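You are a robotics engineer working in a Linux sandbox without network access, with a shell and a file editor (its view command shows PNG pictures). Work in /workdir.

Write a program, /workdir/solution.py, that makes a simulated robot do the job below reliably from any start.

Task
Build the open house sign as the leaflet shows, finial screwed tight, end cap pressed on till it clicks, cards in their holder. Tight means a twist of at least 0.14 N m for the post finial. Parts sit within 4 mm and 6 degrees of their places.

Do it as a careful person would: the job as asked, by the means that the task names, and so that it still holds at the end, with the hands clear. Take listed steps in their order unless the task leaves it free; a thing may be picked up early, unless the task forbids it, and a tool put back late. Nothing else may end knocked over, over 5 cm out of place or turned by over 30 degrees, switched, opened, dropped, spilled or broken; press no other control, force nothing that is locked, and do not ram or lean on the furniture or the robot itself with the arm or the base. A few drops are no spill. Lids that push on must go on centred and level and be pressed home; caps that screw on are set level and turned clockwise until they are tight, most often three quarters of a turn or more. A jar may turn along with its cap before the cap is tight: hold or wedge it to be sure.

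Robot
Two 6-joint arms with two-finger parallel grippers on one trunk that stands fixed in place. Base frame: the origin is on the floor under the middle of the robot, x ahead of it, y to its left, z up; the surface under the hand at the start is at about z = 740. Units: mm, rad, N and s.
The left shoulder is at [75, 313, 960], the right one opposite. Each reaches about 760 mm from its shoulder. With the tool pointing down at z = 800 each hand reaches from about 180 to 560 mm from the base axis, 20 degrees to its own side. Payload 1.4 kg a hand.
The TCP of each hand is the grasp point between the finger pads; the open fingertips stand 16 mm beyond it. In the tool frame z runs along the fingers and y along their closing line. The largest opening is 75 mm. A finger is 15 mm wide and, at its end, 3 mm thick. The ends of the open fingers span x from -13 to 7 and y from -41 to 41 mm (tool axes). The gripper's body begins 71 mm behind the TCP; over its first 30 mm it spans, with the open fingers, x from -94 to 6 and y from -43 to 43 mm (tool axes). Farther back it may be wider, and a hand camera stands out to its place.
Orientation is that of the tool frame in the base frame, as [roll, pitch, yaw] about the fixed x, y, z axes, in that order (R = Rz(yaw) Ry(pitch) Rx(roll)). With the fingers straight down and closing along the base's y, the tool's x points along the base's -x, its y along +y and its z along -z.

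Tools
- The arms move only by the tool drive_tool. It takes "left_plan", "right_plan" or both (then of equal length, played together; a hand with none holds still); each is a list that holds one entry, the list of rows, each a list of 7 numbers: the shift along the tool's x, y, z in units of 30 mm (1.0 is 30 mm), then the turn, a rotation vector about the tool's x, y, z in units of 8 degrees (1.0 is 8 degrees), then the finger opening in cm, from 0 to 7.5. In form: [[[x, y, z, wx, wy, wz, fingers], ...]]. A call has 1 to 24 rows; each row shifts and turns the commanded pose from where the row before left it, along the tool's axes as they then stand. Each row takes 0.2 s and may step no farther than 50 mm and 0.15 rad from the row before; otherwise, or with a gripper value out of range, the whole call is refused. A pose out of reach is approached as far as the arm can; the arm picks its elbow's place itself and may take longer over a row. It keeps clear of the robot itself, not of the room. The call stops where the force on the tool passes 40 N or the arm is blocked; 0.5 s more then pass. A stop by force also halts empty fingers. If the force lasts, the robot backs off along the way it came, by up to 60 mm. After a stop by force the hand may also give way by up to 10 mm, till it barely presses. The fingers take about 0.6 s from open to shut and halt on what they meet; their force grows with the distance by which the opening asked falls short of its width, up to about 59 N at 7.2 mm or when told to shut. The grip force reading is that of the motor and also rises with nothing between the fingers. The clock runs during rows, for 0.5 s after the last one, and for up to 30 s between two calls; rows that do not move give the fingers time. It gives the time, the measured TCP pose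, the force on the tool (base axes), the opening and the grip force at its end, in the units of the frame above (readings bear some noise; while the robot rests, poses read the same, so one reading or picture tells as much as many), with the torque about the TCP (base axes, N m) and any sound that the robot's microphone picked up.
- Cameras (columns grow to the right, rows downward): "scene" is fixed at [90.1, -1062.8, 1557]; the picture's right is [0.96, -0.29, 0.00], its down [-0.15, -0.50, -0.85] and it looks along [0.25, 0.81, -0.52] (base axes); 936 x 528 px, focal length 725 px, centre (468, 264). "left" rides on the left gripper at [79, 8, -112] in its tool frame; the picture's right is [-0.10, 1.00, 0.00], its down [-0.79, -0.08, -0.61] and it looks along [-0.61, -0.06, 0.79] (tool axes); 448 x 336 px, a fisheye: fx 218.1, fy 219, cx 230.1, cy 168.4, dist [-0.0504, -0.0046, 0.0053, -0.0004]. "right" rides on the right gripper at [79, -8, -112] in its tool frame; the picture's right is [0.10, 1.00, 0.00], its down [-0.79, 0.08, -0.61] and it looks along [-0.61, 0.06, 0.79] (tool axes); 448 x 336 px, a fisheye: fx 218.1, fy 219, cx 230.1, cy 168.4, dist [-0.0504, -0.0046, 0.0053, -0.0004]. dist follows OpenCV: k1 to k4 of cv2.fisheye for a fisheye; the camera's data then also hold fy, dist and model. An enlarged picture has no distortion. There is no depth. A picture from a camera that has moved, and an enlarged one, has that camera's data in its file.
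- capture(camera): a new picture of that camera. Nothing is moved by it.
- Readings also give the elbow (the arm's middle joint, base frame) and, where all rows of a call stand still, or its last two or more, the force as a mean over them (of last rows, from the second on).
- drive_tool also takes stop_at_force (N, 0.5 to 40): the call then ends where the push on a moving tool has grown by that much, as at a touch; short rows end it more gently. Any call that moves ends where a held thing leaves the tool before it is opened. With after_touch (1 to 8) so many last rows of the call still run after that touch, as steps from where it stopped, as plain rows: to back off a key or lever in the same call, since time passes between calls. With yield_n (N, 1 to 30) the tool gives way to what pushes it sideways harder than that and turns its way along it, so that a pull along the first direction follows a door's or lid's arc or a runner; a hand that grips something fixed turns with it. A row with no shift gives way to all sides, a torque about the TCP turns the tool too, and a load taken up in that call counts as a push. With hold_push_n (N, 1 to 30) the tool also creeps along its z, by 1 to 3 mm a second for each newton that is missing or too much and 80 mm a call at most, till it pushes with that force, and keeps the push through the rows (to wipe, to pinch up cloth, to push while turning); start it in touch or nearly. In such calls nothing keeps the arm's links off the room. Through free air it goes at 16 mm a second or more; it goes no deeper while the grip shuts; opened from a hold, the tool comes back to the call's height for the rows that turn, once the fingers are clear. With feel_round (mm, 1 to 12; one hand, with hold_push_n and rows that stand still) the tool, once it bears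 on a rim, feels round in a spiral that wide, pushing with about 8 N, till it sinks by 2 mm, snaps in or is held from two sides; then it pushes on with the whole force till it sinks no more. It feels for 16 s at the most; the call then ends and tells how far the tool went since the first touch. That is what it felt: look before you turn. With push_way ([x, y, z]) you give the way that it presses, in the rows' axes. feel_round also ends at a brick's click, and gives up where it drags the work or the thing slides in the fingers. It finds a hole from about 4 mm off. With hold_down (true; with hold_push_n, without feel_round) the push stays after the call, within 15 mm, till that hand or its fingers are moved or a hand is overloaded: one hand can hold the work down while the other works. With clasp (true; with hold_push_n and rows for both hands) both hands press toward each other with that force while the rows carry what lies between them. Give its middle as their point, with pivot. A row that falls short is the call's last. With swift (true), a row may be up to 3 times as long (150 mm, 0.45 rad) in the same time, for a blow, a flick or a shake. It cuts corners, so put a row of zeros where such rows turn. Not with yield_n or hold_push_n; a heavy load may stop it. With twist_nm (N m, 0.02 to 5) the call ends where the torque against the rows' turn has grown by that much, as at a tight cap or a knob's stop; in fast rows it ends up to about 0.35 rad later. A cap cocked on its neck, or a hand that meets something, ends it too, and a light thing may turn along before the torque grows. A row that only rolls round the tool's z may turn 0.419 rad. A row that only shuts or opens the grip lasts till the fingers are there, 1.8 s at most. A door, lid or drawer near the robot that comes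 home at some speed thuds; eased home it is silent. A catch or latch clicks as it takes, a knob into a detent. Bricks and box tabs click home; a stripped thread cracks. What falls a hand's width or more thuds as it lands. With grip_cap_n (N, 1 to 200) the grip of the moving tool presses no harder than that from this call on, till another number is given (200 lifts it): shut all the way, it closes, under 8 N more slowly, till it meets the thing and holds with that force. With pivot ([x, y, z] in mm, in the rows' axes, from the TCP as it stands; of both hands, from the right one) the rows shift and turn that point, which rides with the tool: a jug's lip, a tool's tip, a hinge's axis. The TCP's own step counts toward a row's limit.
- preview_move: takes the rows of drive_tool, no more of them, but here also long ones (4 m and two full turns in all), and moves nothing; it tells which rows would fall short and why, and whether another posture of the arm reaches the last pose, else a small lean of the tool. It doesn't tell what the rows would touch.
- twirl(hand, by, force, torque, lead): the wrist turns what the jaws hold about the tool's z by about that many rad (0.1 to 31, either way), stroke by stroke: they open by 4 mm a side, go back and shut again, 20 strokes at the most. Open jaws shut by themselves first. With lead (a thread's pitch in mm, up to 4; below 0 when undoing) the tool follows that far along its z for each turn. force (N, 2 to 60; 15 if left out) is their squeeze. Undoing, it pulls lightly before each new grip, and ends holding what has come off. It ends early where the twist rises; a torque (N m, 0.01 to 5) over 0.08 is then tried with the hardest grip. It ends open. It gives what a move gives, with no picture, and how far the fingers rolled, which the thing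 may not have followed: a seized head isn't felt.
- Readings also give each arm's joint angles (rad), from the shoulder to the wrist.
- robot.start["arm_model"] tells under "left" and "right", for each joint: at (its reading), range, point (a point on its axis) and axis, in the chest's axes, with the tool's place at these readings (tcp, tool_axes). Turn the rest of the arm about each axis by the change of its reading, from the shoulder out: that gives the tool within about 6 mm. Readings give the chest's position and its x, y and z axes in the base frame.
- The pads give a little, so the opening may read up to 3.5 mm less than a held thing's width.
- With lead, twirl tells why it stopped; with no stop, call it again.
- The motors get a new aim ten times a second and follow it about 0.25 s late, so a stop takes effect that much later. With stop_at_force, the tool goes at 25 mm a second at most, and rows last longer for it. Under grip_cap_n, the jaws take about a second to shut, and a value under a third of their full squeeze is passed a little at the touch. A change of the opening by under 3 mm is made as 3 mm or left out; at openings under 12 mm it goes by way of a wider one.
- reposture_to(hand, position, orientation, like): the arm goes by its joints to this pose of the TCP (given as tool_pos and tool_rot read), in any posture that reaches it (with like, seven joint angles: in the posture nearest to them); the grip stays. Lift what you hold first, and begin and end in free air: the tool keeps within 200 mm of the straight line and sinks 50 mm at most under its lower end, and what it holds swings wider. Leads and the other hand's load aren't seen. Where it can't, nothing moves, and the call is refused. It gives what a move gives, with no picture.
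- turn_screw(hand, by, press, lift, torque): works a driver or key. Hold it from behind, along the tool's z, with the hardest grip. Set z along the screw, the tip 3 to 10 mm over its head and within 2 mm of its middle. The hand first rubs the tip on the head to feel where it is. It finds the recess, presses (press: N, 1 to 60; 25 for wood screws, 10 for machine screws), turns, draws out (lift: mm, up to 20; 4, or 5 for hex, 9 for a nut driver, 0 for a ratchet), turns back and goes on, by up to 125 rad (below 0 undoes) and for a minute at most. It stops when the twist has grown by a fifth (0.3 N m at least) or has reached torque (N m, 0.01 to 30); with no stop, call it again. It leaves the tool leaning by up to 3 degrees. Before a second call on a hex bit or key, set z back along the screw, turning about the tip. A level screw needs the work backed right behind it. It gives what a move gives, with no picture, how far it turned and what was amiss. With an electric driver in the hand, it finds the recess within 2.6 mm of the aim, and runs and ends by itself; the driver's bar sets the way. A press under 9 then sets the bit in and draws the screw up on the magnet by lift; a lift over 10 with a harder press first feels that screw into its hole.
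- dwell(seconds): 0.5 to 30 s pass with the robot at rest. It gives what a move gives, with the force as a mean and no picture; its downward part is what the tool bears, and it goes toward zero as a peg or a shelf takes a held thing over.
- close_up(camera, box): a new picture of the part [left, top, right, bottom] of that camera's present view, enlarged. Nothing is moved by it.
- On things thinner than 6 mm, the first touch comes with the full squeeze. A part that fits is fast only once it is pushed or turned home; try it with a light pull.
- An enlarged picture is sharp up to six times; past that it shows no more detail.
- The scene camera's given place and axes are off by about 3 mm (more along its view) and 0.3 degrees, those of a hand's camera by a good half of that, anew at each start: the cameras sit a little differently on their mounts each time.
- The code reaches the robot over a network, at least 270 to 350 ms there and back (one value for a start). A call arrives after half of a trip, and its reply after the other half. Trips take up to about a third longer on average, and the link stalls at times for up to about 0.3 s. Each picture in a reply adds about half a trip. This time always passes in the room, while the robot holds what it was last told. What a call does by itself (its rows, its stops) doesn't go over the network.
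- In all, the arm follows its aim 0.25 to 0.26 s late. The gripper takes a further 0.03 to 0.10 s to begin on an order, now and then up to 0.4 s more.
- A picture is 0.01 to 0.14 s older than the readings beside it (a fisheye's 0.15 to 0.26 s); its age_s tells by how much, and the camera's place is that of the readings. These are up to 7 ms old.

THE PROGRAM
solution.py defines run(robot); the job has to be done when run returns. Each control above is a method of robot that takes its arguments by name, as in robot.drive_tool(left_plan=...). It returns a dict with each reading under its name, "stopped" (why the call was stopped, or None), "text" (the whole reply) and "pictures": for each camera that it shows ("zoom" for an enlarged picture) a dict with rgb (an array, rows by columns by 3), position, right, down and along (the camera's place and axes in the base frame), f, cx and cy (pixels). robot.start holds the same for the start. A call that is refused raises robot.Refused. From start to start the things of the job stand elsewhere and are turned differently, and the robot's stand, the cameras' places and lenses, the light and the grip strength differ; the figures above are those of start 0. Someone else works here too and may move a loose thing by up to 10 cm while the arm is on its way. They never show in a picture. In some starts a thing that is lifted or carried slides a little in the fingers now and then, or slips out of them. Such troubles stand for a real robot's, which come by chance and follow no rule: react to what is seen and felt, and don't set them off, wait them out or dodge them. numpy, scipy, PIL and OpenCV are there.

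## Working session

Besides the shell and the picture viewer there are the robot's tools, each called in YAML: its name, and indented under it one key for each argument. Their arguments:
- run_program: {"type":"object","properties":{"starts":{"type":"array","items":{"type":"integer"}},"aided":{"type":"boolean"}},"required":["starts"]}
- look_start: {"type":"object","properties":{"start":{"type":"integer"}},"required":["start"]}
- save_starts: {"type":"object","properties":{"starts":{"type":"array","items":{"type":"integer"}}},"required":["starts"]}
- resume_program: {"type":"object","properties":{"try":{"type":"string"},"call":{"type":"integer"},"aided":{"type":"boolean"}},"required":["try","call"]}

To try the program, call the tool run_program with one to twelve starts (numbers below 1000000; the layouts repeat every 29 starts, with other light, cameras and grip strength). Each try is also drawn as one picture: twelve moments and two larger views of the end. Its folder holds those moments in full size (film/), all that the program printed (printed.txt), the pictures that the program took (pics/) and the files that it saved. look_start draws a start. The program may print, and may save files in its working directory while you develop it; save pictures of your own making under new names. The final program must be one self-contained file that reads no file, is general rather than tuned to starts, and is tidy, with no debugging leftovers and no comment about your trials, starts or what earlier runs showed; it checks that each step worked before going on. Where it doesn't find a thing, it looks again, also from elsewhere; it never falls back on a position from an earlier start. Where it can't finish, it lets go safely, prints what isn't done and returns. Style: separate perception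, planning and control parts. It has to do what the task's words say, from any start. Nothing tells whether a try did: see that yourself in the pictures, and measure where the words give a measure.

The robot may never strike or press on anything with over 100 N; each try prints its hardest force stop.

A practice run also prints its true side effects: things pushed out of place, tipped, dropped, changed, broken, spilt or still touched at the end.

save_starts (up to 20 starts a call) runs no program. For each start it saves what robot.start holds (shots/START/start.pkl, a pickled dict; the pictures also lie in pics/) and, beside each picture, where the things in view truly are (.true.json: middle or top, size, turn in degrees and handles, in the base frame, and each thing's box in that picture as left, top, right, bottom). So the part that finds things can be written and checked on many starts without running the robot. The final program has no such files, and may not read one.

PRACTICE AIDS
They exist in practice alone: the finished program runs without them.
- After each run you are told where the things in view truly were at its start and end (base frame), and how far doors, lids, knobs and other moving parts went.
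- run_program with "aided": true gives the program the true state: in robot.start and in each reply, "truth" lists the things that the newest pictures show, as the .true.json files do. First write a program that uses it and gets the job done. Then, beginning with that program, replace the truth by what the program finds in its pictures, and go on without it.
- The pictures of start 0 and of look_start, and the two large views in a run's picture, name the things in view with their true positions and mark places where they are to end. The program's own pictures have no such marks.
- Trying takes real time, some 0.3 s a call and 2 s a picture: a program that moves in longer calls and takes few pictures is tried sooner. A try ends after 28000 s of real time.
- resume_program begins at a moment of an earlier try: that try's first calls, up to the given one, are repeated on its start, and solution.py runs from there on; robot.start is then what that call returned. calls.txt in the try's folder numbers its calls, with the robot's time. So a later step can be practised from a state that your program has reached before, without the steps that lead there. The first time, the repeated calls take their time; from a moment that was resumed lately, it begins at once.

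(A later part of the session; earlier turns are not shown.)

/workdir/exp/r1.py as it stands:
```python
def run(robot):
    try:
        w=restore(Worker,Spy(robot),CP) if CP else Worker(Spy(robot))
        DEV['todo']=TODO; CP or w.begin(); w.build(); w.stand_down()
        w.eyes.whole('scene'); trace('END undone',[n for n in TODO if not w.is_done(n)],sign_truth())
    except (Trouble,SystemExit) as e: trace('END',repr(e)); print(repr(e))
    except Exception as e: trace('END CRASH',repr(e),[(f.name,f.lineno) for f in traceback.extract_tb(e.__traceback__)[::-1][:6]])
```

```bash
cd /workdir && rm -rf runs/051_*/pics runs/051_*/film runs/051_*/f*.jpg; du -sh . ; ls; wc -l src/*; cat go.sh; cat final.py
```

```text
1016M	.
__pycache__
dev.py
ed.py
exp
final.py
fs.sh
go.sh
mk.sh
mocks.sh
ms.sh
old
pics
runs
sheet.py
shots
solution.py
src
start0
tr.sh
v
w.sh
   133 src/00_head.py
   206 src/10_shape.py
   162 src/15_parts.py
   161 src/20_kin.py
   217 src/30_view.py
   246 src/35_belief.py
    80 src/37_find.py
   250 src/38_eyes.py
    78 src/50_space.py
   114 src/52_path.py
   536 src/55_grasp.py
   273 src/60_hands.py
   841 src/70_job.py
  3297 total
#!/bin/bash
# go.sh [checkpoint] [todo...]
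cd /workdir; cp=${1:-}; shift
{ [ -n "$cp" ] && [ "$cp" != - ] && echo "CP='/workdir/runs/$cp.pkl'" || echo "CP=None"; [ -n "$1" ] && echo "TODO='$*'.split()" || echo "TODO=STEPS"; } > exp/cfg.py
./mk.sh exp/cfg.py exp/r1.py
"""Builds the final solution.py from src/, without the development lines."""
import glob,re,ast,sys
s=''.join(open(f).read().rstrip('\n')+'\n\n\n' for f in sorted(glob.glob('/workdir/src/*.py'))).rstrip('\n')+'\n'
s=''.join(l for l in s.splitlines(True) if not re.search(r'^\s*(trace|trace_fit|checkpoint)\(|: trace\(|DEV\.',l))
ast.parse(s)
assert not re.search(r'trace|checkpoint|truth|DEV',s)
open(sys.argv[1] if len(sys.argv)>1 else '/workdir/solution.py','w').write(s)
print(len(s.splitlines()),'lines; longest',max(map(len,s.splitlines())))
```

```bash
cd /workdir && du -sh runs/* pics v old shots 2>/dev/null | sort -h | tail -8; cat src/70_job.py
```

```text
14M	runs/051_start30
14M	runs/051_start35
15M	runs/048_start67
15M	runs/049_start43
15M	runs/049_start52
16M	runs/051_start33
17M	runs/050_start71
99M	shots
# ======================================================================================
# The job
# ======================================================================================

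SOUGHT = ("base", "rack", "leaflet", "panel", "rider", "holder", "arm", "post", "cards", "finial", "cap", "peg")
ATTEMPTS, MOVES = 7, 8  # for one step, and for one attempt
SHIFTING = ("arm", "panel", "rider")  # the parts that a shake of the sign may move in their seats
NEIGHBOURS = (("post", "peg", "finial"), ("holder", "cards"), ("arm", "panel", "cap", "rider"))  # those seen at one look
THREAD, PITCH, MOST_TURNS = 6.0, 1.0, 16  # the finial's thread: its length, its pitch, and the turns allowed for it
TWIST = 0.2  # N m: well over the 0.14 asked for, and well under what turns the base


class Worker:
    """Fetches parts and brings them to their seats."""

    def __init__(self, robot):
        self.belief = RobotBelief(robot.start)
        self.eyes, self.hands = Eyes(robot, self.belief), Hands(robot, self.belief)
        self.reseats, self.tight, self.upset, self.last_goal = dict.fromkeys(STEPS, 0), False, False, None
        self.base_home = None  # where the base belongs, while it is slid aside
        self.trail = {side: [] for side in SIDES}  # joint angles by which a hand gets back into free air

    # ---- how far the sign has got

    @property
    def built(self):
        return [name for name in ("base", *STEPS) if self.belief.hangs_on(name, "base")]

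    def off_seat(self, name):
        """How far a part is short of its seat, how far beside its way in, and how far turned."""
        part = PARTS[name]
        at = inv(self.belief[part.host]) @ self.belief[name]
        shift = apply(at, part.shape.middle) - apply(part.seat, part.shape.middle)
        turn = swing(at[:3, 2], part.seat[:3, 2]) if part.round else rotvec((inv(part.seat) @ at @ part.turns)[:, :3, :3])
        return -shift @ part.way, norm(np.cross(shift, part.way)), np.min(norm(turn))

    def is_engaged(self, name):
        """Whether a part stands free and well on its way in."""
        if not {name, PARTS[name].host} <= {*self.belief.local} or self.belief.parent[name] in SIDES:
            return False
        short, aside, turn = self.off_seat(name)
        return abs(short) < min(0.7 * PARTS[name].travel, 45) and aside < 8 and turn < 12 * DEG

    def sits(self, name):
        """Whether a part is in its seat; at first it has to be well within the 4 mm allowed."""
        if not self.is_engaged(name):
            return False
        if name in ("cap", "finial"):
            return name == "finial" or self.hands.clicked
        short, aside, _ = self.off_seat(name)
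        if name != "panel":  # all others have a stop
            short = max(short, 0)
        if name == "peg":  # its hole leaves no room beside the way
            aside = 0
        return np.hypot(short, 0.7 * aside) < min(2.5 + 0.3 * self.reseats[name], 3.4)

    def is_done(self, name):
        return name in self.built and self.sits(name) and (name != "finial" or self.tight)

    # ---- getting about

    def obstacles(self, side):
        load = self.belief.load(side)
        return surroundings(self.belief.poses(), load and load[0]) + self.belief.bodies(OTHER[side])

    def go_if_free(self, side, goal):
        """Takes an arm to a posture. False, with nothing moved, if no free way is found."""
        belief, space = self.belief, Space(self.obstacles(side))
        arm, gap, load = belief.arms[side], max(belief.gap[side], self.hands.opening[side]), belief.load(side)
        if Space(belief.bodies(OTHER[side])).of_arm(arm, goal[None], gap, load)[0] < 0:
            return False
        if path := find_path(arm, space, gap, load, belief.q[side], goal):
            self.trail[side] = np.vstack([joint_line(*leg, 40) for leg in zip([belief.q[side], *path], path)])
            self.hands.go(side, path, pace=0.8 if load else 1.0)
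            self.trail[side] = path[-1:]
        return bool(path)

    def park(self, side):
        return np.abs(self.belief.q[side] - PARKED[side]).max() < 0.1 or self.go_if_free(side, PARKED[side])

    def retreat(self, side):
        trail, self.trail[side] = self.trail[side], []
        if len(trail):
            for q in trail[norm(trail - self.belief.q[side]).argmin()::-1][:3]:
                self.hands.reach(side, self.belief.arms[side].tool(q), step=6)

    def travel(self, side, goal):
        """Takes an arm to a posture; empty hands that bar the way are parked first."""
        self.last_goal = side, goal
        for idle in ((), (OTHER[side],), (side, OTHER[side])):
            for each in idle:
                if not self.belief.load(each):
                    self.park(each)
            if self.go_if_free(side, goal):
                return
        raise Trouble(f"the {side} arm finds no free way")

    def make_room(self, side, tools):
        """Parks the other arm if it is near poses that this hand is to take."""
        q = self.belief.arms[side].solve(np.array(tools))[0]
        if Space(self.belief.bodies(OTHER[side])).of_arm(self.belief.arms[side], q, WIDEST).min() < AMPLE:
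            self.travel(OTHER[side], PARKED[OTHER[side]])

    # ---- looking

    def allow_play(self, kept=0.6):
        for name in self.built[1:]:
            self.belief.fade(name, kept, PLAY[name])
        if "arm" in self.built:  # the post has been seen to be home, and can only rock in its socket
            seat, rock = PARTS["post"].seat, np.array([1, 1, 1.5, 2 * DEG, 2 * DEG, 2 * DEG])
            self.belief.local["post"] = seat @ screw(np.clip(unscrew(inv(seat) @ self.belief.local["post"]), -rock, rock))

    def check_sign(self, views, strict=True):
        """Corrects the belief by what views show of the sign. True if they show it."""
        self.allow_play(0.95)
        base = self.belief["base"]
        sighting = self.eyes.best_fit(views, self.built, [on_table(base, mm, mm / 3) for mm in (0.2, 5, 15)])
        sighting = self.eyes.recalibrated(sighting, views, self.built)
        if sighting.merit > Eyes.SEEN:
            self.belief.adopt(sighting.belief)
        elif strict and sighting.expected > 120 and sighting.found < 0.25:
            raise Trouble("the sign isn't where it was")
        return sighting.merit > Eyes.SEEN

    def survey(self, wanted, rounds=1):
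        """Looks the table over from one pair of lookouts after another, till the wanted parts are found."""
        unsure, missed = [name for name in SOUGHT if self.belief.parent.get(name) is None], {*wanted} & {*self.belief.slots}
        for k in range(6):
            waiting = [(side, LOOKOUTS[side][order[k % 3]]) for side, order in zip(SIDES, ((0, 1, 2), (1, 0, 2)))
                       if not self.belief.load(side)]
            for side, lookout in waiting * 2:
                self.hands.opening[side] = WIDEST
                if np.abs(self.belief.q[side] - lookout).max() > 0.1 and not self.go_if_free(side, lookout):
                    self.park(side)
            views = [self.eyes.overview(camera) for camera in ("scene", *SIDES)]
            known = "base" in self.belief.local
            if "base" in unsure and (known and self.check_sign(views, strict=False)
                                     or self.eyes.find("base", views if known or k > 1 else views[:1], surely=k < 3)):
                unsure.remove("base")
            if "base" not in unsure:
                for view in views[1:]:
                    self.check_sign([view], strict=False)
                if "bench" not in self.belief.local:
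                    self.belief.put("bench", self.belief["base"], spread(0, 0))
                for name in set(self.belief.poses()) - {*unsure, *self.built, "bench", "leaflet"}:
                    self.eyes.follow(views, [name], [spread(0, 0)])
                unsure = [name for name in unsure if not self.eyes.find(name, views, name in wanted, surely=name in missed and k < 2)]
            trace("UNSURE", k, unsure)
            if k >= rounds - 1 and not {"base", *wanted} & {*unsure}:
                break
        return unsure

    def check_lying(self, name, camera):
        """Corrects the pose of a loose part; if it is hidden from all cameras, it is taken to have stayed."""
        shape, at = PARTS[name].shape, self.belief[name]
        views = [self.eyes.whole(camera)] + self.eyes.close(camera, apply(at, shape.middle), min(shape.radius, 60) + 15)
        self.check_sign(views)
        doubts = [on_table(at, mm, degrees, tilt, shape.middle) for mm, degrees, tilt in ((0.5, 0.5, 0), (6, 8, 1), (13, 15, 1))]
        if (seen := self.eyes.follow(views, [name], doubts)) is None:
            seen = self.eyes.follow(self.eyes.close_ups(name, at), [name], doubts)
        if seen is False and not self.eyes.shows_faintly(views, name, doubts[0]):
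            raise Trouble(f"the {name} isn't where it should lie")
        self.check_marks(name, views)

    def check_marks(self, name, views):
        if self.eyes.is_misread(name, views):
            raise Trouble(f"the {name} is another way round than it seemed")

    def has_lost(self, name, side):
        return self.belief.gap[side] < min(width for _, _, width, _ in PARTS[name].pinches) - 3.6

    def check_held(self, name, side, views, may_slide=False):
        """Corrects the pose of a part in a hand, and makes sure that it is still about as it was taken."""
        if self.has_lost(name, side):
            raise Trouble(f"the {name} has slipped out of the hand")
        held, names = self.belief.local[name], [name, *self.built]
        sighting = self.eyes.near_pinch(name, held, views, [(0.5, 1), (3, 5), (8, 15)])
        if sighting.merit < Eyes.SEEN and sighting.found < Eyes.RECOGNISED and sighting.expected > 40:
            slid = self.eyes.search_hand(name, views)
            trace("SEARCHED", name, sighting.merit, slid.merit, unscrew(slid.belief.local[name] @ inv(held)) / (1, 1, 1, DEG, DEG, DEG))
            if slid.merit > max(sighting.merit + 0.1, Eyes.SEEN) and slid.found * slid.expected > sighting.found * sighting.expected:
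                sighting = slid
        if seen := sighting.merit > (0.25 if is_same_place(name, sighting.belief.local[name], held, 6, 10) else 0.3):
            self.belief.adopt(sighting.belief)
        if 0 < sighting.merit < Eyes.RECOGNISED:
            together = fit(self.belief, views, names)
            if (better := self.eyes.recalibrated(together, views, names)) is not together:
                self.belief.adopt(better.belief)
            elif not seen and sighting.expected > 80:
                raise Trouble(f"the {name} isn't seen in the hand as it was taken")
        if not may_slide and not is_same_place(name, self.belief.local[name], held, 15, 20):
            raise Trouble(f"the {name} has slid in the hand")
        self.check_marks(name, views)

    def look_at_held(self, name, side, may_slide=True):
        shape = PARTS[name].shape
        middle = apply(self.belief[name], shape.middle)
        views = [self.eyes.whole(side), *self.eyes.close(side, self.belief[side][:3, 3], shape.radius + 20)]
        for camera in ("scene", OTHER[side]):
            if self.eyes.in_sight(camera, apply(self.belief[name], part_skin(name)), name) > 0.3:
                views += self.eyes.close(camera, middle, shape.radius + 20)
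        self.check_sign(views)
        self.check_held(name, side, views, may_slide)

    # ---- taking

    def close_on(self, name, side, grasp):
        width = grasp.widths[0]
        gap = self.hands.grip(side, 0, 200 if name != "cards" else 25 if width < 20 else 10)
        trace("gap", gap, width)
        if not width - 4 < gap < width + 2.5:
            raise Trouble(f"the fingers shut to {gap:.0f} mm on the {name}")
        held = self.belief.relative(name, side)[0]
        pinch = apply(held, grasp.tools[0][:3, 3])
        held = shifted(turned(held, swing(held[:3, :3] @ grasp.tools[0][:3, 1], Y), pinch), -pinch[1] * Y)
        back = adjoint(inv(held))
        self.belief.put(name, held, back @ spread(1.5, (1.5, 2, 1.5)) @ back.T, side)

    def come_up(self, name, move, look):
        """Brings the open fingers round a part; look checks where the part is."""
        side = move.side
        self.belief.reframe(name, move.part)
        on_part = inv(self.belief[name]) @ move.part @ move.grasp.tools[0]

        def tool_at(depth):
            return self.belief[name] @ on_part @ pose(depth * Z)

        roomy = Space(self.obstacles(side)).of_hand(tool_at(-APPROACH)[None], 50)[0] > 8
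        self.hands.opening[side] = max(move.gap, 50 * roomy)
        self.travel(side, self.hands.joints_for(side, tool_at(-APPROACH)))
        look()
        self.hands.opening[side] = move.gap
        if Space(surroundings(self.belief.poses(), name)).of_hand(tool_at(0)[None], move.gap)[0] < -4:
            raise Trouble(f"the {name} has moved to where the hand has no room")
        glide = Glide(self.hands, side, side, tool_at)
        glide.home_in(10 - APPROACH, 2.5, tries=2)
        glide.steer_to(-16)
        glide.steer_to(-6)
        look()
        glide.home_in(0, 1.0, tries=3)

    def take(self, name, move):
        side, tool = move.side, move.part @ move.grasp.tools[0]
        self.make_room(side, [tool, tool @ pose(-APPROACH * Z)])
        self.come_up(name, move, functools.partial(self.check_lying, name, side))
        self.close_on(name, side, move.grasp)
        lifts = LIFT * np.outer((1, 2, 3), Z)
        free = Space(self.obstacles(side)).clearance(shifted(self.belief[name], lifts), part_skin(name)) > 0
        self.hands.reach(side, shifted(self.belief[side], lifts[free.argmax()]), step=6)
        self.trail[side] = []
        self.look_at_held(name, side)
        trace("held", unscrew(self.belief.local[name] @ move.grasp.tools[0]) / (1, 1, 1, DEG, DEG, DEG))

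    def come_up_to_sign(self, name, move):
        def look():
            self.check_sign([self.eyes.whole(move.side), *self.eyes.close(move.side, self.belief[move.side][:3, 3], 80)])

        if not np.isfinite(move.cost):
            raise Trouble(f"the {name} can't be held")
        self.come_up(name, move, look)

    def hold_post(self, move):
        self.come_up_to_sign("post", move)
        self.hands.grip(move.side, 0)

    def let_go(self, side):
        self.hands.grip(side, max(self.belief.gap[side] + OPEN_TO_LEAVE + 2, 16))
        self.hands.reach(side, self.belief[side] @ pose(-APPROACH * Z), step=8)
        self.trail[side] = []

    def hand_over(self, name, side, move):
        def look():
            middle, radius = apply(self.belief[name], PARTS[name].shape.middle), PARTS[name].shape.radius + 10
            self.check_held(name, side, [view for camera in SIDES for view in self.eyes.close(camera, middle, radius)]
                            + [self.eyes.whole(move.side)])
< truncated lines 284-550 >
...at all of them if something was heard to fall."""
        wanted, self.hands.thudded = STEPS if self.hands.thudded else SHIFTING + more, False
        for group in NEIGHBOURS:
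            if names := [name for name in group if name in self.built and name in wanted]:
                self.inspect(names)

    def reseat(self, name):
        """Takes hold again of a part that is off its seat."""
        belief = self.belief
        self.reseats[name] += 1
        move = plan_regrasp(name, {side: arm for side, arm in belief.arms.items() if not belief.load(side)}, belief.poses())
        trace("MOVE", name, "reseat", move.side, move.cost, *np.divide(self.off_seat(name), (1, 1, DEG)))
        if np.isfinite(move.cost):
            tools = move.part @ move.grasp.tools @ pose(np.outer((0, -APPROACH), Z))
            self.make_room(move.side, tools)
            self.watch(move.side, tools[0, :3, 3] + 30 * circle(5), tools, Z)
        self.come_up_to_sign(name, move)
        self.close_on(name, move.side, move.grasp)
        belief.reframe(name, belief[PARTS[name].host] @ PARTS[name].seat)
        glide = Glide(self.hands, move.side, name, functools.partial(self.on_way_in, name), PARTS[name].noses[-1])
        self.seat(name, glide, glide.hold)

    def press_on(self, name, glide, goal):
        """Presses a part on till it clicks, while the other hand holds the post and pushes back."""
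        belief, hands, side, other = self.belief, self.hands, glide.side, OTHER[glide.side]
        glide.relax()
        self.hold_post(plan_brace({other: belief.arms[other]}, belief.poses(), glide.point, glide.way))
        hands.grip(side, 0)
        at_ease = dict(hands.aim)
        bends = {side: glide.push(1), other: -hands.bends(other, belief[other][:3, 3]) @ glide.way}
        for force in (8, 16, *range(22, 70, 5)):
            hands.drive({hand: at_ease[hand] + np.linspace(force - 4, force, 4)[:, None] * bends[hand] for hand in SIDES})
            trace("cap", force, glide.depth, glide.miss(glide.depth), [hands.reply[f"{hand}_contact_force"] for hand in SIDES])
            if hands.clicked or max(norm(hands.reply[f"{hand}_contact_force"]) for hand in SIDES) > 34:
                break
        hands.relax(*SIDES)
        self.allow_play()
        self.look_at_joint(name, glide, pressing=True)
        self.let_go(other)
        if not hands.clicked:
            raise Trouble(f"the {name} doesn't click")

    def set_on(self, name, glide, goal):
        """Sets a part down on the start of its thread."""
        self.push_home(name, glide, goal - THREAD)

    def tighten(self, name):
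        """Turns a part clockwise, stroke by stroke, till it is down on its host and withstands the twist.

        It breaks off if something falls, or if the strokes shake the panel out of its place.
        """
        belief, hands, part = self.belief, self.hands, PARTS[name]
        move, stroke = plan_stroke(name, belief.arms, belief.poses())
        if not stroke:
            raise Trouble(f"no hand can turn the {name}")
        side, angles = move.side, np.linspace(0, stroke, int(stroke / (7 * DEG)) + 2)
        trace("stroke", side, move.cost, stroke / DEG, move.grasp.tools[0][2])
        turns = (inv(belief[part.host] @ part.seat) @ move.part)[:3, :3] @ axis_turns(2, -angles)

        def height():
            return (belief.local[name] - part.seat)[2, 3]

        def tools():
            return belief[part.host] @ part.seat @ pose(height() * Z, turns) @ move.grasp.tools[0]

        def track():
            """The joints for a stroke that keeps the post leaning as it does, so that it won't fall back when let go."""
            lean = belief["base"][:3, 0]
            give = belief.arms[side].compliance(hands.joints_for(side, tools()), belief[name][:3, 3]) @ lean
            return hands.joints_for(side, shifted(tools(), np.linspace(0.4, 1, len(angles))[:, None] * (0.7 * lean + 0.6 * give)))

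        def look():
            self.allow_play()
            belief.loosen(name, spread((0, 0, 0.5), 0))
            self.check_sign(self.views_of(belief[name][:3, 3], side) + self.eyes.close_ups("panel", belief["panel"], 1))
            trace("height", height(), [f"{self.off_seat(each)[0]:.1f}" for each in SHIFTING if each in self.built], sign_truth())

        self.park(OTHER[side])
        self.watch(side, belief[name][:3, 3] + 25 * circle(5), [*tools()[::4], *tools()[::4] @ pose(-APPROACH * Z)], Z)
        self.come_up(name, move, look)
        for order in (1, -1):  # an idle stroke shows how the arm errs along it
            hands.go(side, track()[::order])
            look()
        withstood, panel_sat, hands.thudded = 0, self.sits("panel"), False
        for count in range(1, int(MOST_TURNS * 2 * np.pi / stroke)):
            nearly_down = height() < 1.3 * PITCH
            squeeze, pace, twist = (19, 0.3, TWIST) if nearly_down else (14, 1, 3 * TWIST)
            hands.grip(side, 0, squeeze)
            q = track()
            stop = hands.drive({side: q[1:] + hands.lead(side, np.diff(q, axis=0))}, pace, twist_nm=twist)
            reached = norm(q - belief.q[side]).argmin()
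            withstood = withstood + 1 if nearly_down and "torque" in stop and angles[reached] < 35 * DEG else 0
            trace("turn", count, angles[reached] / DEG, withstood, stop[25:60])
            self.tight = withstood == 3
            if self.tight:
                return self.let_go(side)
            hands.grip(side, move.gap)
            hands.go(side, q[reached::-1])
            belief.local[name] = shifted(belief.local[name], -PITCH * angles[reached] / (2 * np.pi) * Z * (not nearly_down))
            if count % 3 == 0:
                look()
                if hands.thudded or panel_sat and not withstood and abs(self.off_seat("panel")[0]) > 3:
                    return self.let_go(side)
        raise Trouble(f"the {name} doesn't get tight")

    # ---- the course of the job

    def routes(self, name, slack=0.0):
        return Routes(name, self.belief.arms, self.belief.poses(), slack=slack)

    def grasp_in(self, side):
        return Grasps(inv(self.belief.load(side)[1])[None], np.array([self.belief.gap[side] + 1]), np.zeros(1))

    def plan_move(self, name, routes_with):
        """The next move along routes, if need be with narrower margins."""
        side = self.belief.parent[name]
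        for slack in (0.0, 2.0):
            routes = routes_with(slack)
            move = routes.next_move(side, self.grasp_in(side)) if side else routes.first_move()
            if np.isfinite(move.cost):
                break
        else:
            move = routes.any_set_down(side, self.grasp_in(side)) if side else routes.last_resort(self.built)
        trace("MOVE", name, move.kind, side or move.side, move.cost, slack or "", "staging" * isinstance(routes, Staging))
        return move

    def make_move(self, name, move):
        if not np.isfinite(move.cost):
            raise Trouble(f"no way is found to bring the {name} to its place")
        if side := self.belief.parent[name]:
            {"place": self.place, "hand over": self.hand_over, "set down": self.set_down}[move.kind](name, side, move)
        else:
            {"take": self.take, "shove": self.shove, "sidestep": self.sidestep}[move.kind](name, move)
        checkpoint(self, name + " " + move.kind)

    def free_hands_for(self, name):
        for side in SIDES:
            if self.belief.load(side) and self.belief.parent[name] != side:
                self.lay_down(side)

    def install(self, name):
        """Does one step of the leaflet."""
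        for _ in range(MOVES):
            if not self.is_engaged(name) and name in self.belief.parent.values():
                raise Trouble(f"the {name} is out of its seat, with other parts on it")
            if self.belief.parent[name] not in SIDES:
                self.belief.hang(name, PARTS[name].host if self.is_engaged(name) else None)
            if self.is_engaged(name) and name not in self.belief.parent.values():
                self.belief.reframe(name, self.belief[PARTS[name].host] @ PARTS[name].seat)
            if self.sits(name):
                break
            if self.is_engaged(name):
                self.reseat(name)
            else:
                self.free_hands_for(name)
                self.make_move(name, self.plan_move(name, functools.partial(self.routes, name)))
        else:
            raise Trouble(f"the {name} doesn't get to its place")
        trace("PLACED", name, *np.divide(self.off_seat(name), (1, 1, DEG)))
        if name == "finial":
            self.tighten(name)
        if name not in ("arm", "panel", "holder"):
            self.review(*{"finial": ("peg", "finial"), "cards": STEPS}.get(name, ()))
        checkpoint(self, name + " installed")

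    def stage(self, name, base):
        """Moves a part to a better spot if the sign would shut it in, or the base run into it on its way to a pose."""
        def later(slack):
            poses = self.belief.poses()
            return Routes(name, self.belief.arms, foreseen(poses, base, name), surroundings(poses, name), slack)

        def staging(slack):
            return Staging(later(slack), self.belief.poses())

        for _ in range(MOVES):
            if not self.belief.parent[name] and name not in in_way_of_base(self.belief.poses(), base):
                cost = later(0).first_move().cost
                if cost < 18 or np.isfinite(cost) and cost < staging(0).first_move().cost + 4:
                    return
            self.free_hands_for(name)
            move = self.plan_move(name, staging)
            if np.isfinite(move.cost):
                self.make_move(name, move)
            if move.kind == "set down" or not np.isfinite(move.cost):
                return

    def come_clear(self):
        """Gets both hands into free air, the empty one first."""
        for side in sorted(SIDES, key=lambda each: bool(self.belief.load(each))):
            load = self.belief.load(side)
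            if load and self.has_lost(load[0], side):
                self.belief.forget(load[0])
            elif not load and self.belief.gap[side] > self.hands.opening[side] + 3:
                self.let_go(side)
            self.retreat(side)

    def attempt(self, action, name, *arguments):
        """Does something with a part, after a mishap first looking round. True if nothing has gone wrong."""
        try:
            if self.upset or not {"base", name} <= {*self.belief.local}:
                self.come_clear()
                if missing := {"base", name} & {*self.survey([name])}:
                    raise Trouble(f"the {missing.pop()} isn't found")
                if (side := self.belief.parent[name]) in SIDES:
                    with contextlib.suppress(Trouble):
                        self.look_at_held(name, side)
            self.upset = False
            action(name, *arguments)
        except Trouble as trouble:
            trace("TROUBLE", trouble)
            trace("WHERE", *[f.name for f in traceback.extract_tb(trouble.__traceback__)][1:])
            checkpoint(self, "trouble")
            print(f"At the {name}: {trouble}.")
            self.upset = True
            if self.last_goal:
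                self.belief.arms[self.last_goal[0]].shunned.append(self.last_goal[1])
        else:
            for arm in self.belief.arms.values():
                arm.shunned.clear()
        self.last_goal = None
        return not self.upset

    def complete(self, name):
        """Does a step, and puts right what comes undone of the earlier ones meanwhile. True if the step is done."""
        attempts = {**dict.fromkeys(STEPS[:STEPS.index(name)], 3), name: ATTEMPTS}
        while undone := [each for each, left in attempts.items() if left and not self.is_done(each)]:
            attempts[undone[0]] -= 1
            if not self.attempt(self.install, undone[0]):
                with contextlib.suppress(Trouble):
                    self.come_clear()
                    self.review(undone[0])
                    holding = self.belief.parent.get(undone[0])
                    if holding in SIDES and PARTS[undone[0]].steady and attempts[undone[0]] % 2:
                        self.lay_down(holding)
        return self.is_done(name)

    def bring_near(self, name, goal):
        for _ in range(2):
            if not alike(goal, self.belief[name], 6, 1.8) and not is_handy(self.belief.arms, self.belief.poses()):
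                self.slide_base(goal)

    def restore_base(self):
        for _ in range(3):
            if self.base_home is not None:
                self.attempt(self.slide_back, "base")

    def clear_the_way(self, base):
        for name in STEPS[2:]:
            if PARTS[name].steady and name in self.belief.local:
                any(self.attempt(self.stage, name, base) for _ in range(3))
        self.restore_base()

    def begin(self):
        """Takes the hands out of the way and finds the parts."""
        with contextlib.suppress(Trouble):
            for side in SIDES:
                self.hands.renew_aim(side)
            for side in SIDES:
                self.park(side)
            self.survey(SOUGHT, 3)
        trace("SURVEYED", [n + off_truth(n, T)[3:] for n, T in self.belief.poses().items()])
        checkpoint(self, "surveyed")

    def build(self):
        """Goes through the leaflet's steps in their order, till one can't be done."""
        if not any(self.attempt(lambda name: None, "base") for _ in range(3)):
            return
        base = plan_base(self.belief.arms, self.belief.poses())
        stays = alike(base, self.belief["base"], 0.1, 0.1)
        trace("BASE", difference(base, self.belief["base"])[[0, 1, 5]] / (1, 1, DEG))
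        for name in STEPS:
            if name not in DEV.get("todo", STEPS) or self.is_done(name): continue
            if name in ("post", "arm", "peg"):
                self.clear_the_way(self.belief["base"] if stays else base)
            if name == "peg":
                any(self.attempt(self.bring_near, "base", base) for _ in range(2))
            done = self.complete(name)
            self.restore_base()
            if not (done and self.complete(name)):
                return

    def stand_down(self):
        """Lays down whatever is still held, and takes the hands away."""
        with contextlib.suppress(Trouble):
            self.come_clear()
        for side in sorted(SIDES, key=lambda each: bool(self.belief.load(each))):
            with contextlib.suppress(Trouble):
                if self.belief.load(side):
                    self.lay_down(side)
            with contextlib.suppress(Trouble):
                self.travel(side, PARKED[side])


def run(robot):
    worker = Worker(robot)
    worker.begin()
    worker.build()
    worker.stand_down()
    undone = [name for name in STEPS if not worker.is_done(name)]
    print(f"Not done: {', '.join(undone)}." if undone else "The sign is built.")
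```

```bash
cd /workdir && cat exp/r1.py; cat mk.sh; cat ms.sh; cat tr.sh; cat w.sh; cat dev.py | head -80
```

```text
def run(robot):
    try:
        w=restore(Worker,Spy(robot),CP) if CP else Worker(Spy(robot))
        DEV['todo']=TODO; CP or w.begin(); w.build(); w.stand_down()
        w.eyes.whole('scene'); trace('END undone',[n for n in TODO if not w.is_done(n)],sign_truth())
    except (Trouble,SystemExit) as e: trace('END',repr(e)); print(repr(e))
    except Exception as e: trace('END CRASH',repr(e),[(f.name,f.lineno) for f in traceback.extract_tb(e.__traceback__)[::-1][:6]])
#!/bin/bash
cat /workdir/src/*.py /workdir/dev.py "$@" > /workdir/solution.py && python3 -m py_compile /workdir/solution.py
#!/bin/bash
# ms.sh prefix: one line per try with its troubles
for d in $(ls -dv /workdir/runs/$1*); do echo "${d##*/} $(tail -1 $d/trace.txt | cut -d' ' -f2) $(grep -c PLACED $d/trace.txt) $(grep -E 'END|TROUBLE' $d/trace.txt | cut -d' ' -f3- | sed -E 's/TROUBLE (the )?//; s/no way is found to bring the (.*) to its place/NOWAY \1/; s/a move was stopped.*(left the tool).*/DROP/; s/a move was stopped.*(limit).*/FORCE/' | uniq -c | sed -E 's/^ *1 //; s/^ *//' | tr '\n' '|' | cut -c1-${W:-230})"; done
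#!/bin/bash
# tr.sh run [pattern]   (exact run name, else prefix; env F first field, W width, T tail, A/B = awk from/to patterns)
p=/workdir/runs/${1%/}; if [ -d $p ]; then ds=$p; else ds=$(ls -dv $p*); fi
for d in $ds; do [ "$ds" != $p ] && echo "== ${d##*_}"
awk -v a="${A:-.}" -v b="${B:-^$}" '$0~a{f=1} f{print} f&&$0~b{exit}' $d/trace.txt | grep -E "${2:-.}" | cut -d' ' -f${F:-3}- | sed -E 's/([0-9]\.[0-9])[0-9]/\1/g; s/ +/ /g; s/\[ /[/g; s/ \]/]/g; s/-?\b0\.0?([] ])/0\1/g' | cut -c1-${W:-150} | tail -${T:-100000}; done 2>&1 | head -${H:-120}
#!/bin/bash
# w.sh run from to [regex]: the trace between two call numbers
awk -v a=$2 -v b=$3 '$1>=a&&$1<=b' /workdir/runs/$1/trace.txt | grep -E "${4:-.}" | grep -v checkpoint | cut -d' ' -f1,3- | sed -E "s/([0-9]\.[0-9])[0-9]/\1/g; s/ +/ /g; s/\[ /[/g; s/ \]/]/g; s/-?\b0\.0?([] ])/0\1/g; s/moved //; s/install make_move //; s/fit#/#/; s/ 0.0mm 0.0deg//; s/[',]//g" | cut -c1-${W:-110} | head -${H:-40}
# ---- development only
import pickle, time, os, traceback
np.set_printoptions(precision=2, suppress=True, linewidth=200)
LIMIT = 5400
DEV = dict(log=None, n=0, calls=0, pics=0, t0=time.time(), truth={}, robot=None)
def trace(*a):
    if DEV['log'] is None: DEV['log'] = open('trace.txt', 'w')
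    print('%d %.0fs' % (DEV['calls'], time.time() - DEV['t0']), *[round(float(x), 2) if isinstance(x, (float, np.floating)) else x for x in a], file=DEV['log'], flush=True)
def overlay(belief, view, names):
    im = np.ascontiguousarray(view.picture.rgb.astype('u1')); poses = belief.poses()
    for n in names:
        p = Probes(view.picture, PARTS[n].shape, belief.relative(n, view.camera)[0], view.things(belief, poses, n), spread(0, 0), 260)
        if p.count:
            for u, v in zip(p.pixels, Match([p], [np.eye(6)]).pull(np.zeros(p.count))[0]):
                cv2.circle(im, tuple(int(x) for x in u * 16), 10, (0, 255, 0) if v > .35 else (255, 0, 255), -1, cv2.LINE_AA, 4)
    if im.shape[1] > 448: im = cv2.resize(im[:, 204:732], (448, 448), interpolation=cv2.INTER_AREA)
    return np.pad(im, ((0, 448 - len(im)), (0, 0), (0, 0)))
def trace_fit(belief, s, views, names):
    if not views or DEV.get('quiet'): return
    DEV['n'] += 1; n = names[0]; c = views[0].camera; m = PARTS[n].shape.middle
    a, b = belief.relative(n, c)[0], s.belief.relative(n, c)[0]
    trace('fit#%d' % DEV['n'], n + '+' * (len(names) - 1), 'n%d f%d w%d%s moved %.1fmm %.1fdeg' % (s.expected, 100 * s.found, 100 * s.weakest, ' p%d' % (100 * s.painted) * (s.painted is not Sighting.painted), norm(apply(a, m) - apply(b, m)), norm(difference(a, b)[3:]) / DEG))
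    caller = [f.name for f in traceback.extract_stack()]
    if 'near_pinch' in caller and 'search_hand' not in caller and (s.merit < .36 and DEV['n'] < 500 or DEV['n'] % 23 == 0): keep_case(belief, views, n)
    if (n != 'base' or s.found < .45) and ('search_hand' not in caller or s.merit > .36) and DEV['n'] < 900:
        show = set(names) | {k for k in s.belief.poses() if k == 'base' or s.belief.parent[k] in PARTS}
        cv2.imwrite('f%03d.jpg' % DEV['n'], np.hstack([overlay(s.belief, v, show) for v in views])[..., ::-1])
def keep_case(belief, views, n):
    b = dict(vars(belief)); b['arms'] = {s: a.flaws for s, a in b['arms'].items()}
    pickle.dump((n, b, [(v.camera, {**vars(v.picture), 'rgb': cv2.imencode('.jpg', v.picture.rgb.astype('u1'), [1, 97])[1]}) for v in views]), open('case_%d.pkl' % DEV['n'], 'wb'))
def checkpoint(w, tag):
    keep = {k: v for k, v in vars(w).items() if k not in ('belief', 'eyes', 'hands', 'last_hold')}
    b = dict(vars(w.belief)); b['arms'] = {s: a.flaws for s, a in b['arms'].items()}
    pickle.dump((keep, b, w.eyes.tones, {k: getattr(w.hands, k) for k in ('aim', 'opening', 'droop')}, None), open('cp_%d.pkl' % DEV['calls'], 'wb'))
    if not DEV.get('kept'): DEV['kept'] = 1; pickle.dump({**DEV['start']}, open('start.pkl', 'wb'))
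    trace('checkpoint', tag)
def restore(cls, robot, path):
    keep, b, tones, h, start = pickle.load(open(path, 'rb')); robot.start = DEV['start'] = start or pickle.load(open(os.path.dirname(path) + '/start.pkl', 'rb'))
    w = cls(robot); vars(w).update(keep); w.eyes.tones = tones; vars(w.hands).update(h)
    for s, f in b.pop('arms').items(): w.belief.arms[s].flaws = f
    vars(w.belief).update(b); DEV['calls'] = int(path.split('_')[-1][:-4]); return w
NAMES = {'sign base': 'base', 'sign parts rack': 'rack', 'sign post': 'post', 'sign arm': 'arm', 'brass locking peg': 'peg', 'hanging sign panel': 'panel', 'rider strip': 'rider', 'card holder': 'holder', 'sales card pack': 'cards', 'arm end cap': 'cap', 'post finial': 'finial', 'sign leaflet': 'leaflet'}
def true_pose(t):
    n = NAMES[t['name']]; T = pose(np.r_[t['centre'][:2], 0], rot(Z * t['yaw'] * DEG)) @ resting(n, PARTS[n].rests[0])
    if n in ('panel', 'rider'): T[2, 3] = t['foot_top_z'][0]
    return T
def off_truth(n, at):
    if n not in DEV['truth']: return ''
    T = true_pose(DEV['truth'][n]); m = PARTS[n].shape.middle
    return 'off %.0fmm %.0fdeg' % (norm(apply(at, m) - DEV['truth'][n]['centre']), min(norm(difference(at @ u, T)[3:]) for u in PARTS[n].turns) / DEG)
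def sign_truth():
    t = DEV['truth']; out = []
    if 'base' not in t: return ''
    x = rot(Z * t['base']['yaw'] * DEG)[:, 0]
    for a, b, d in (('post', 'base', -85), ('arm', 'post', 85), ('panel', 'arm', 15.2), ('rider', 'arm', 16.5)):
        if a in t and b in t and norm(np.subtract(t[a]['centre'], t[b]['centre'])[:2] - d * x[:2]) < 60: out.append('%s%+.1f' % (a[:2], np.subtract(t[a]['centre'], t[b]['centre']) @ x - d) + ('z%d' % t[a]['centre'][2] if a == 'rider' else ''))
    return 'true ' + ' '.join(out)
class Spy:
    def __init__(s, robot): s.r = robot; s.start = DEV['start'] = robot.start; s.Refused = robot.Refused; s.note(robot.start)
    def note(s, r):
        for t in r.get('truth', []):
            if t['name'] in NAMES: DEV['truth'][NAMES[t['name']]] = t
    def __getattr__(s, name):
        def f(**k):
            if time.time() - DEV['t0'] > LIMIT: raise SystemExit('time limit')
            try: r = getattr(s.r, name)(**k)
            except s.Refused as e: trace('REFUSED', name, e); raise
            DEV['calls'] += 1; s.note(r)
            if 'chest axes' in r['text']:
                extra = r['text'].split('chest axes')[-1].split('\n')[1:]
                if extra: trace('TEXT', name, ' | '.join(extra)[:330])
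            return r
        return f
```

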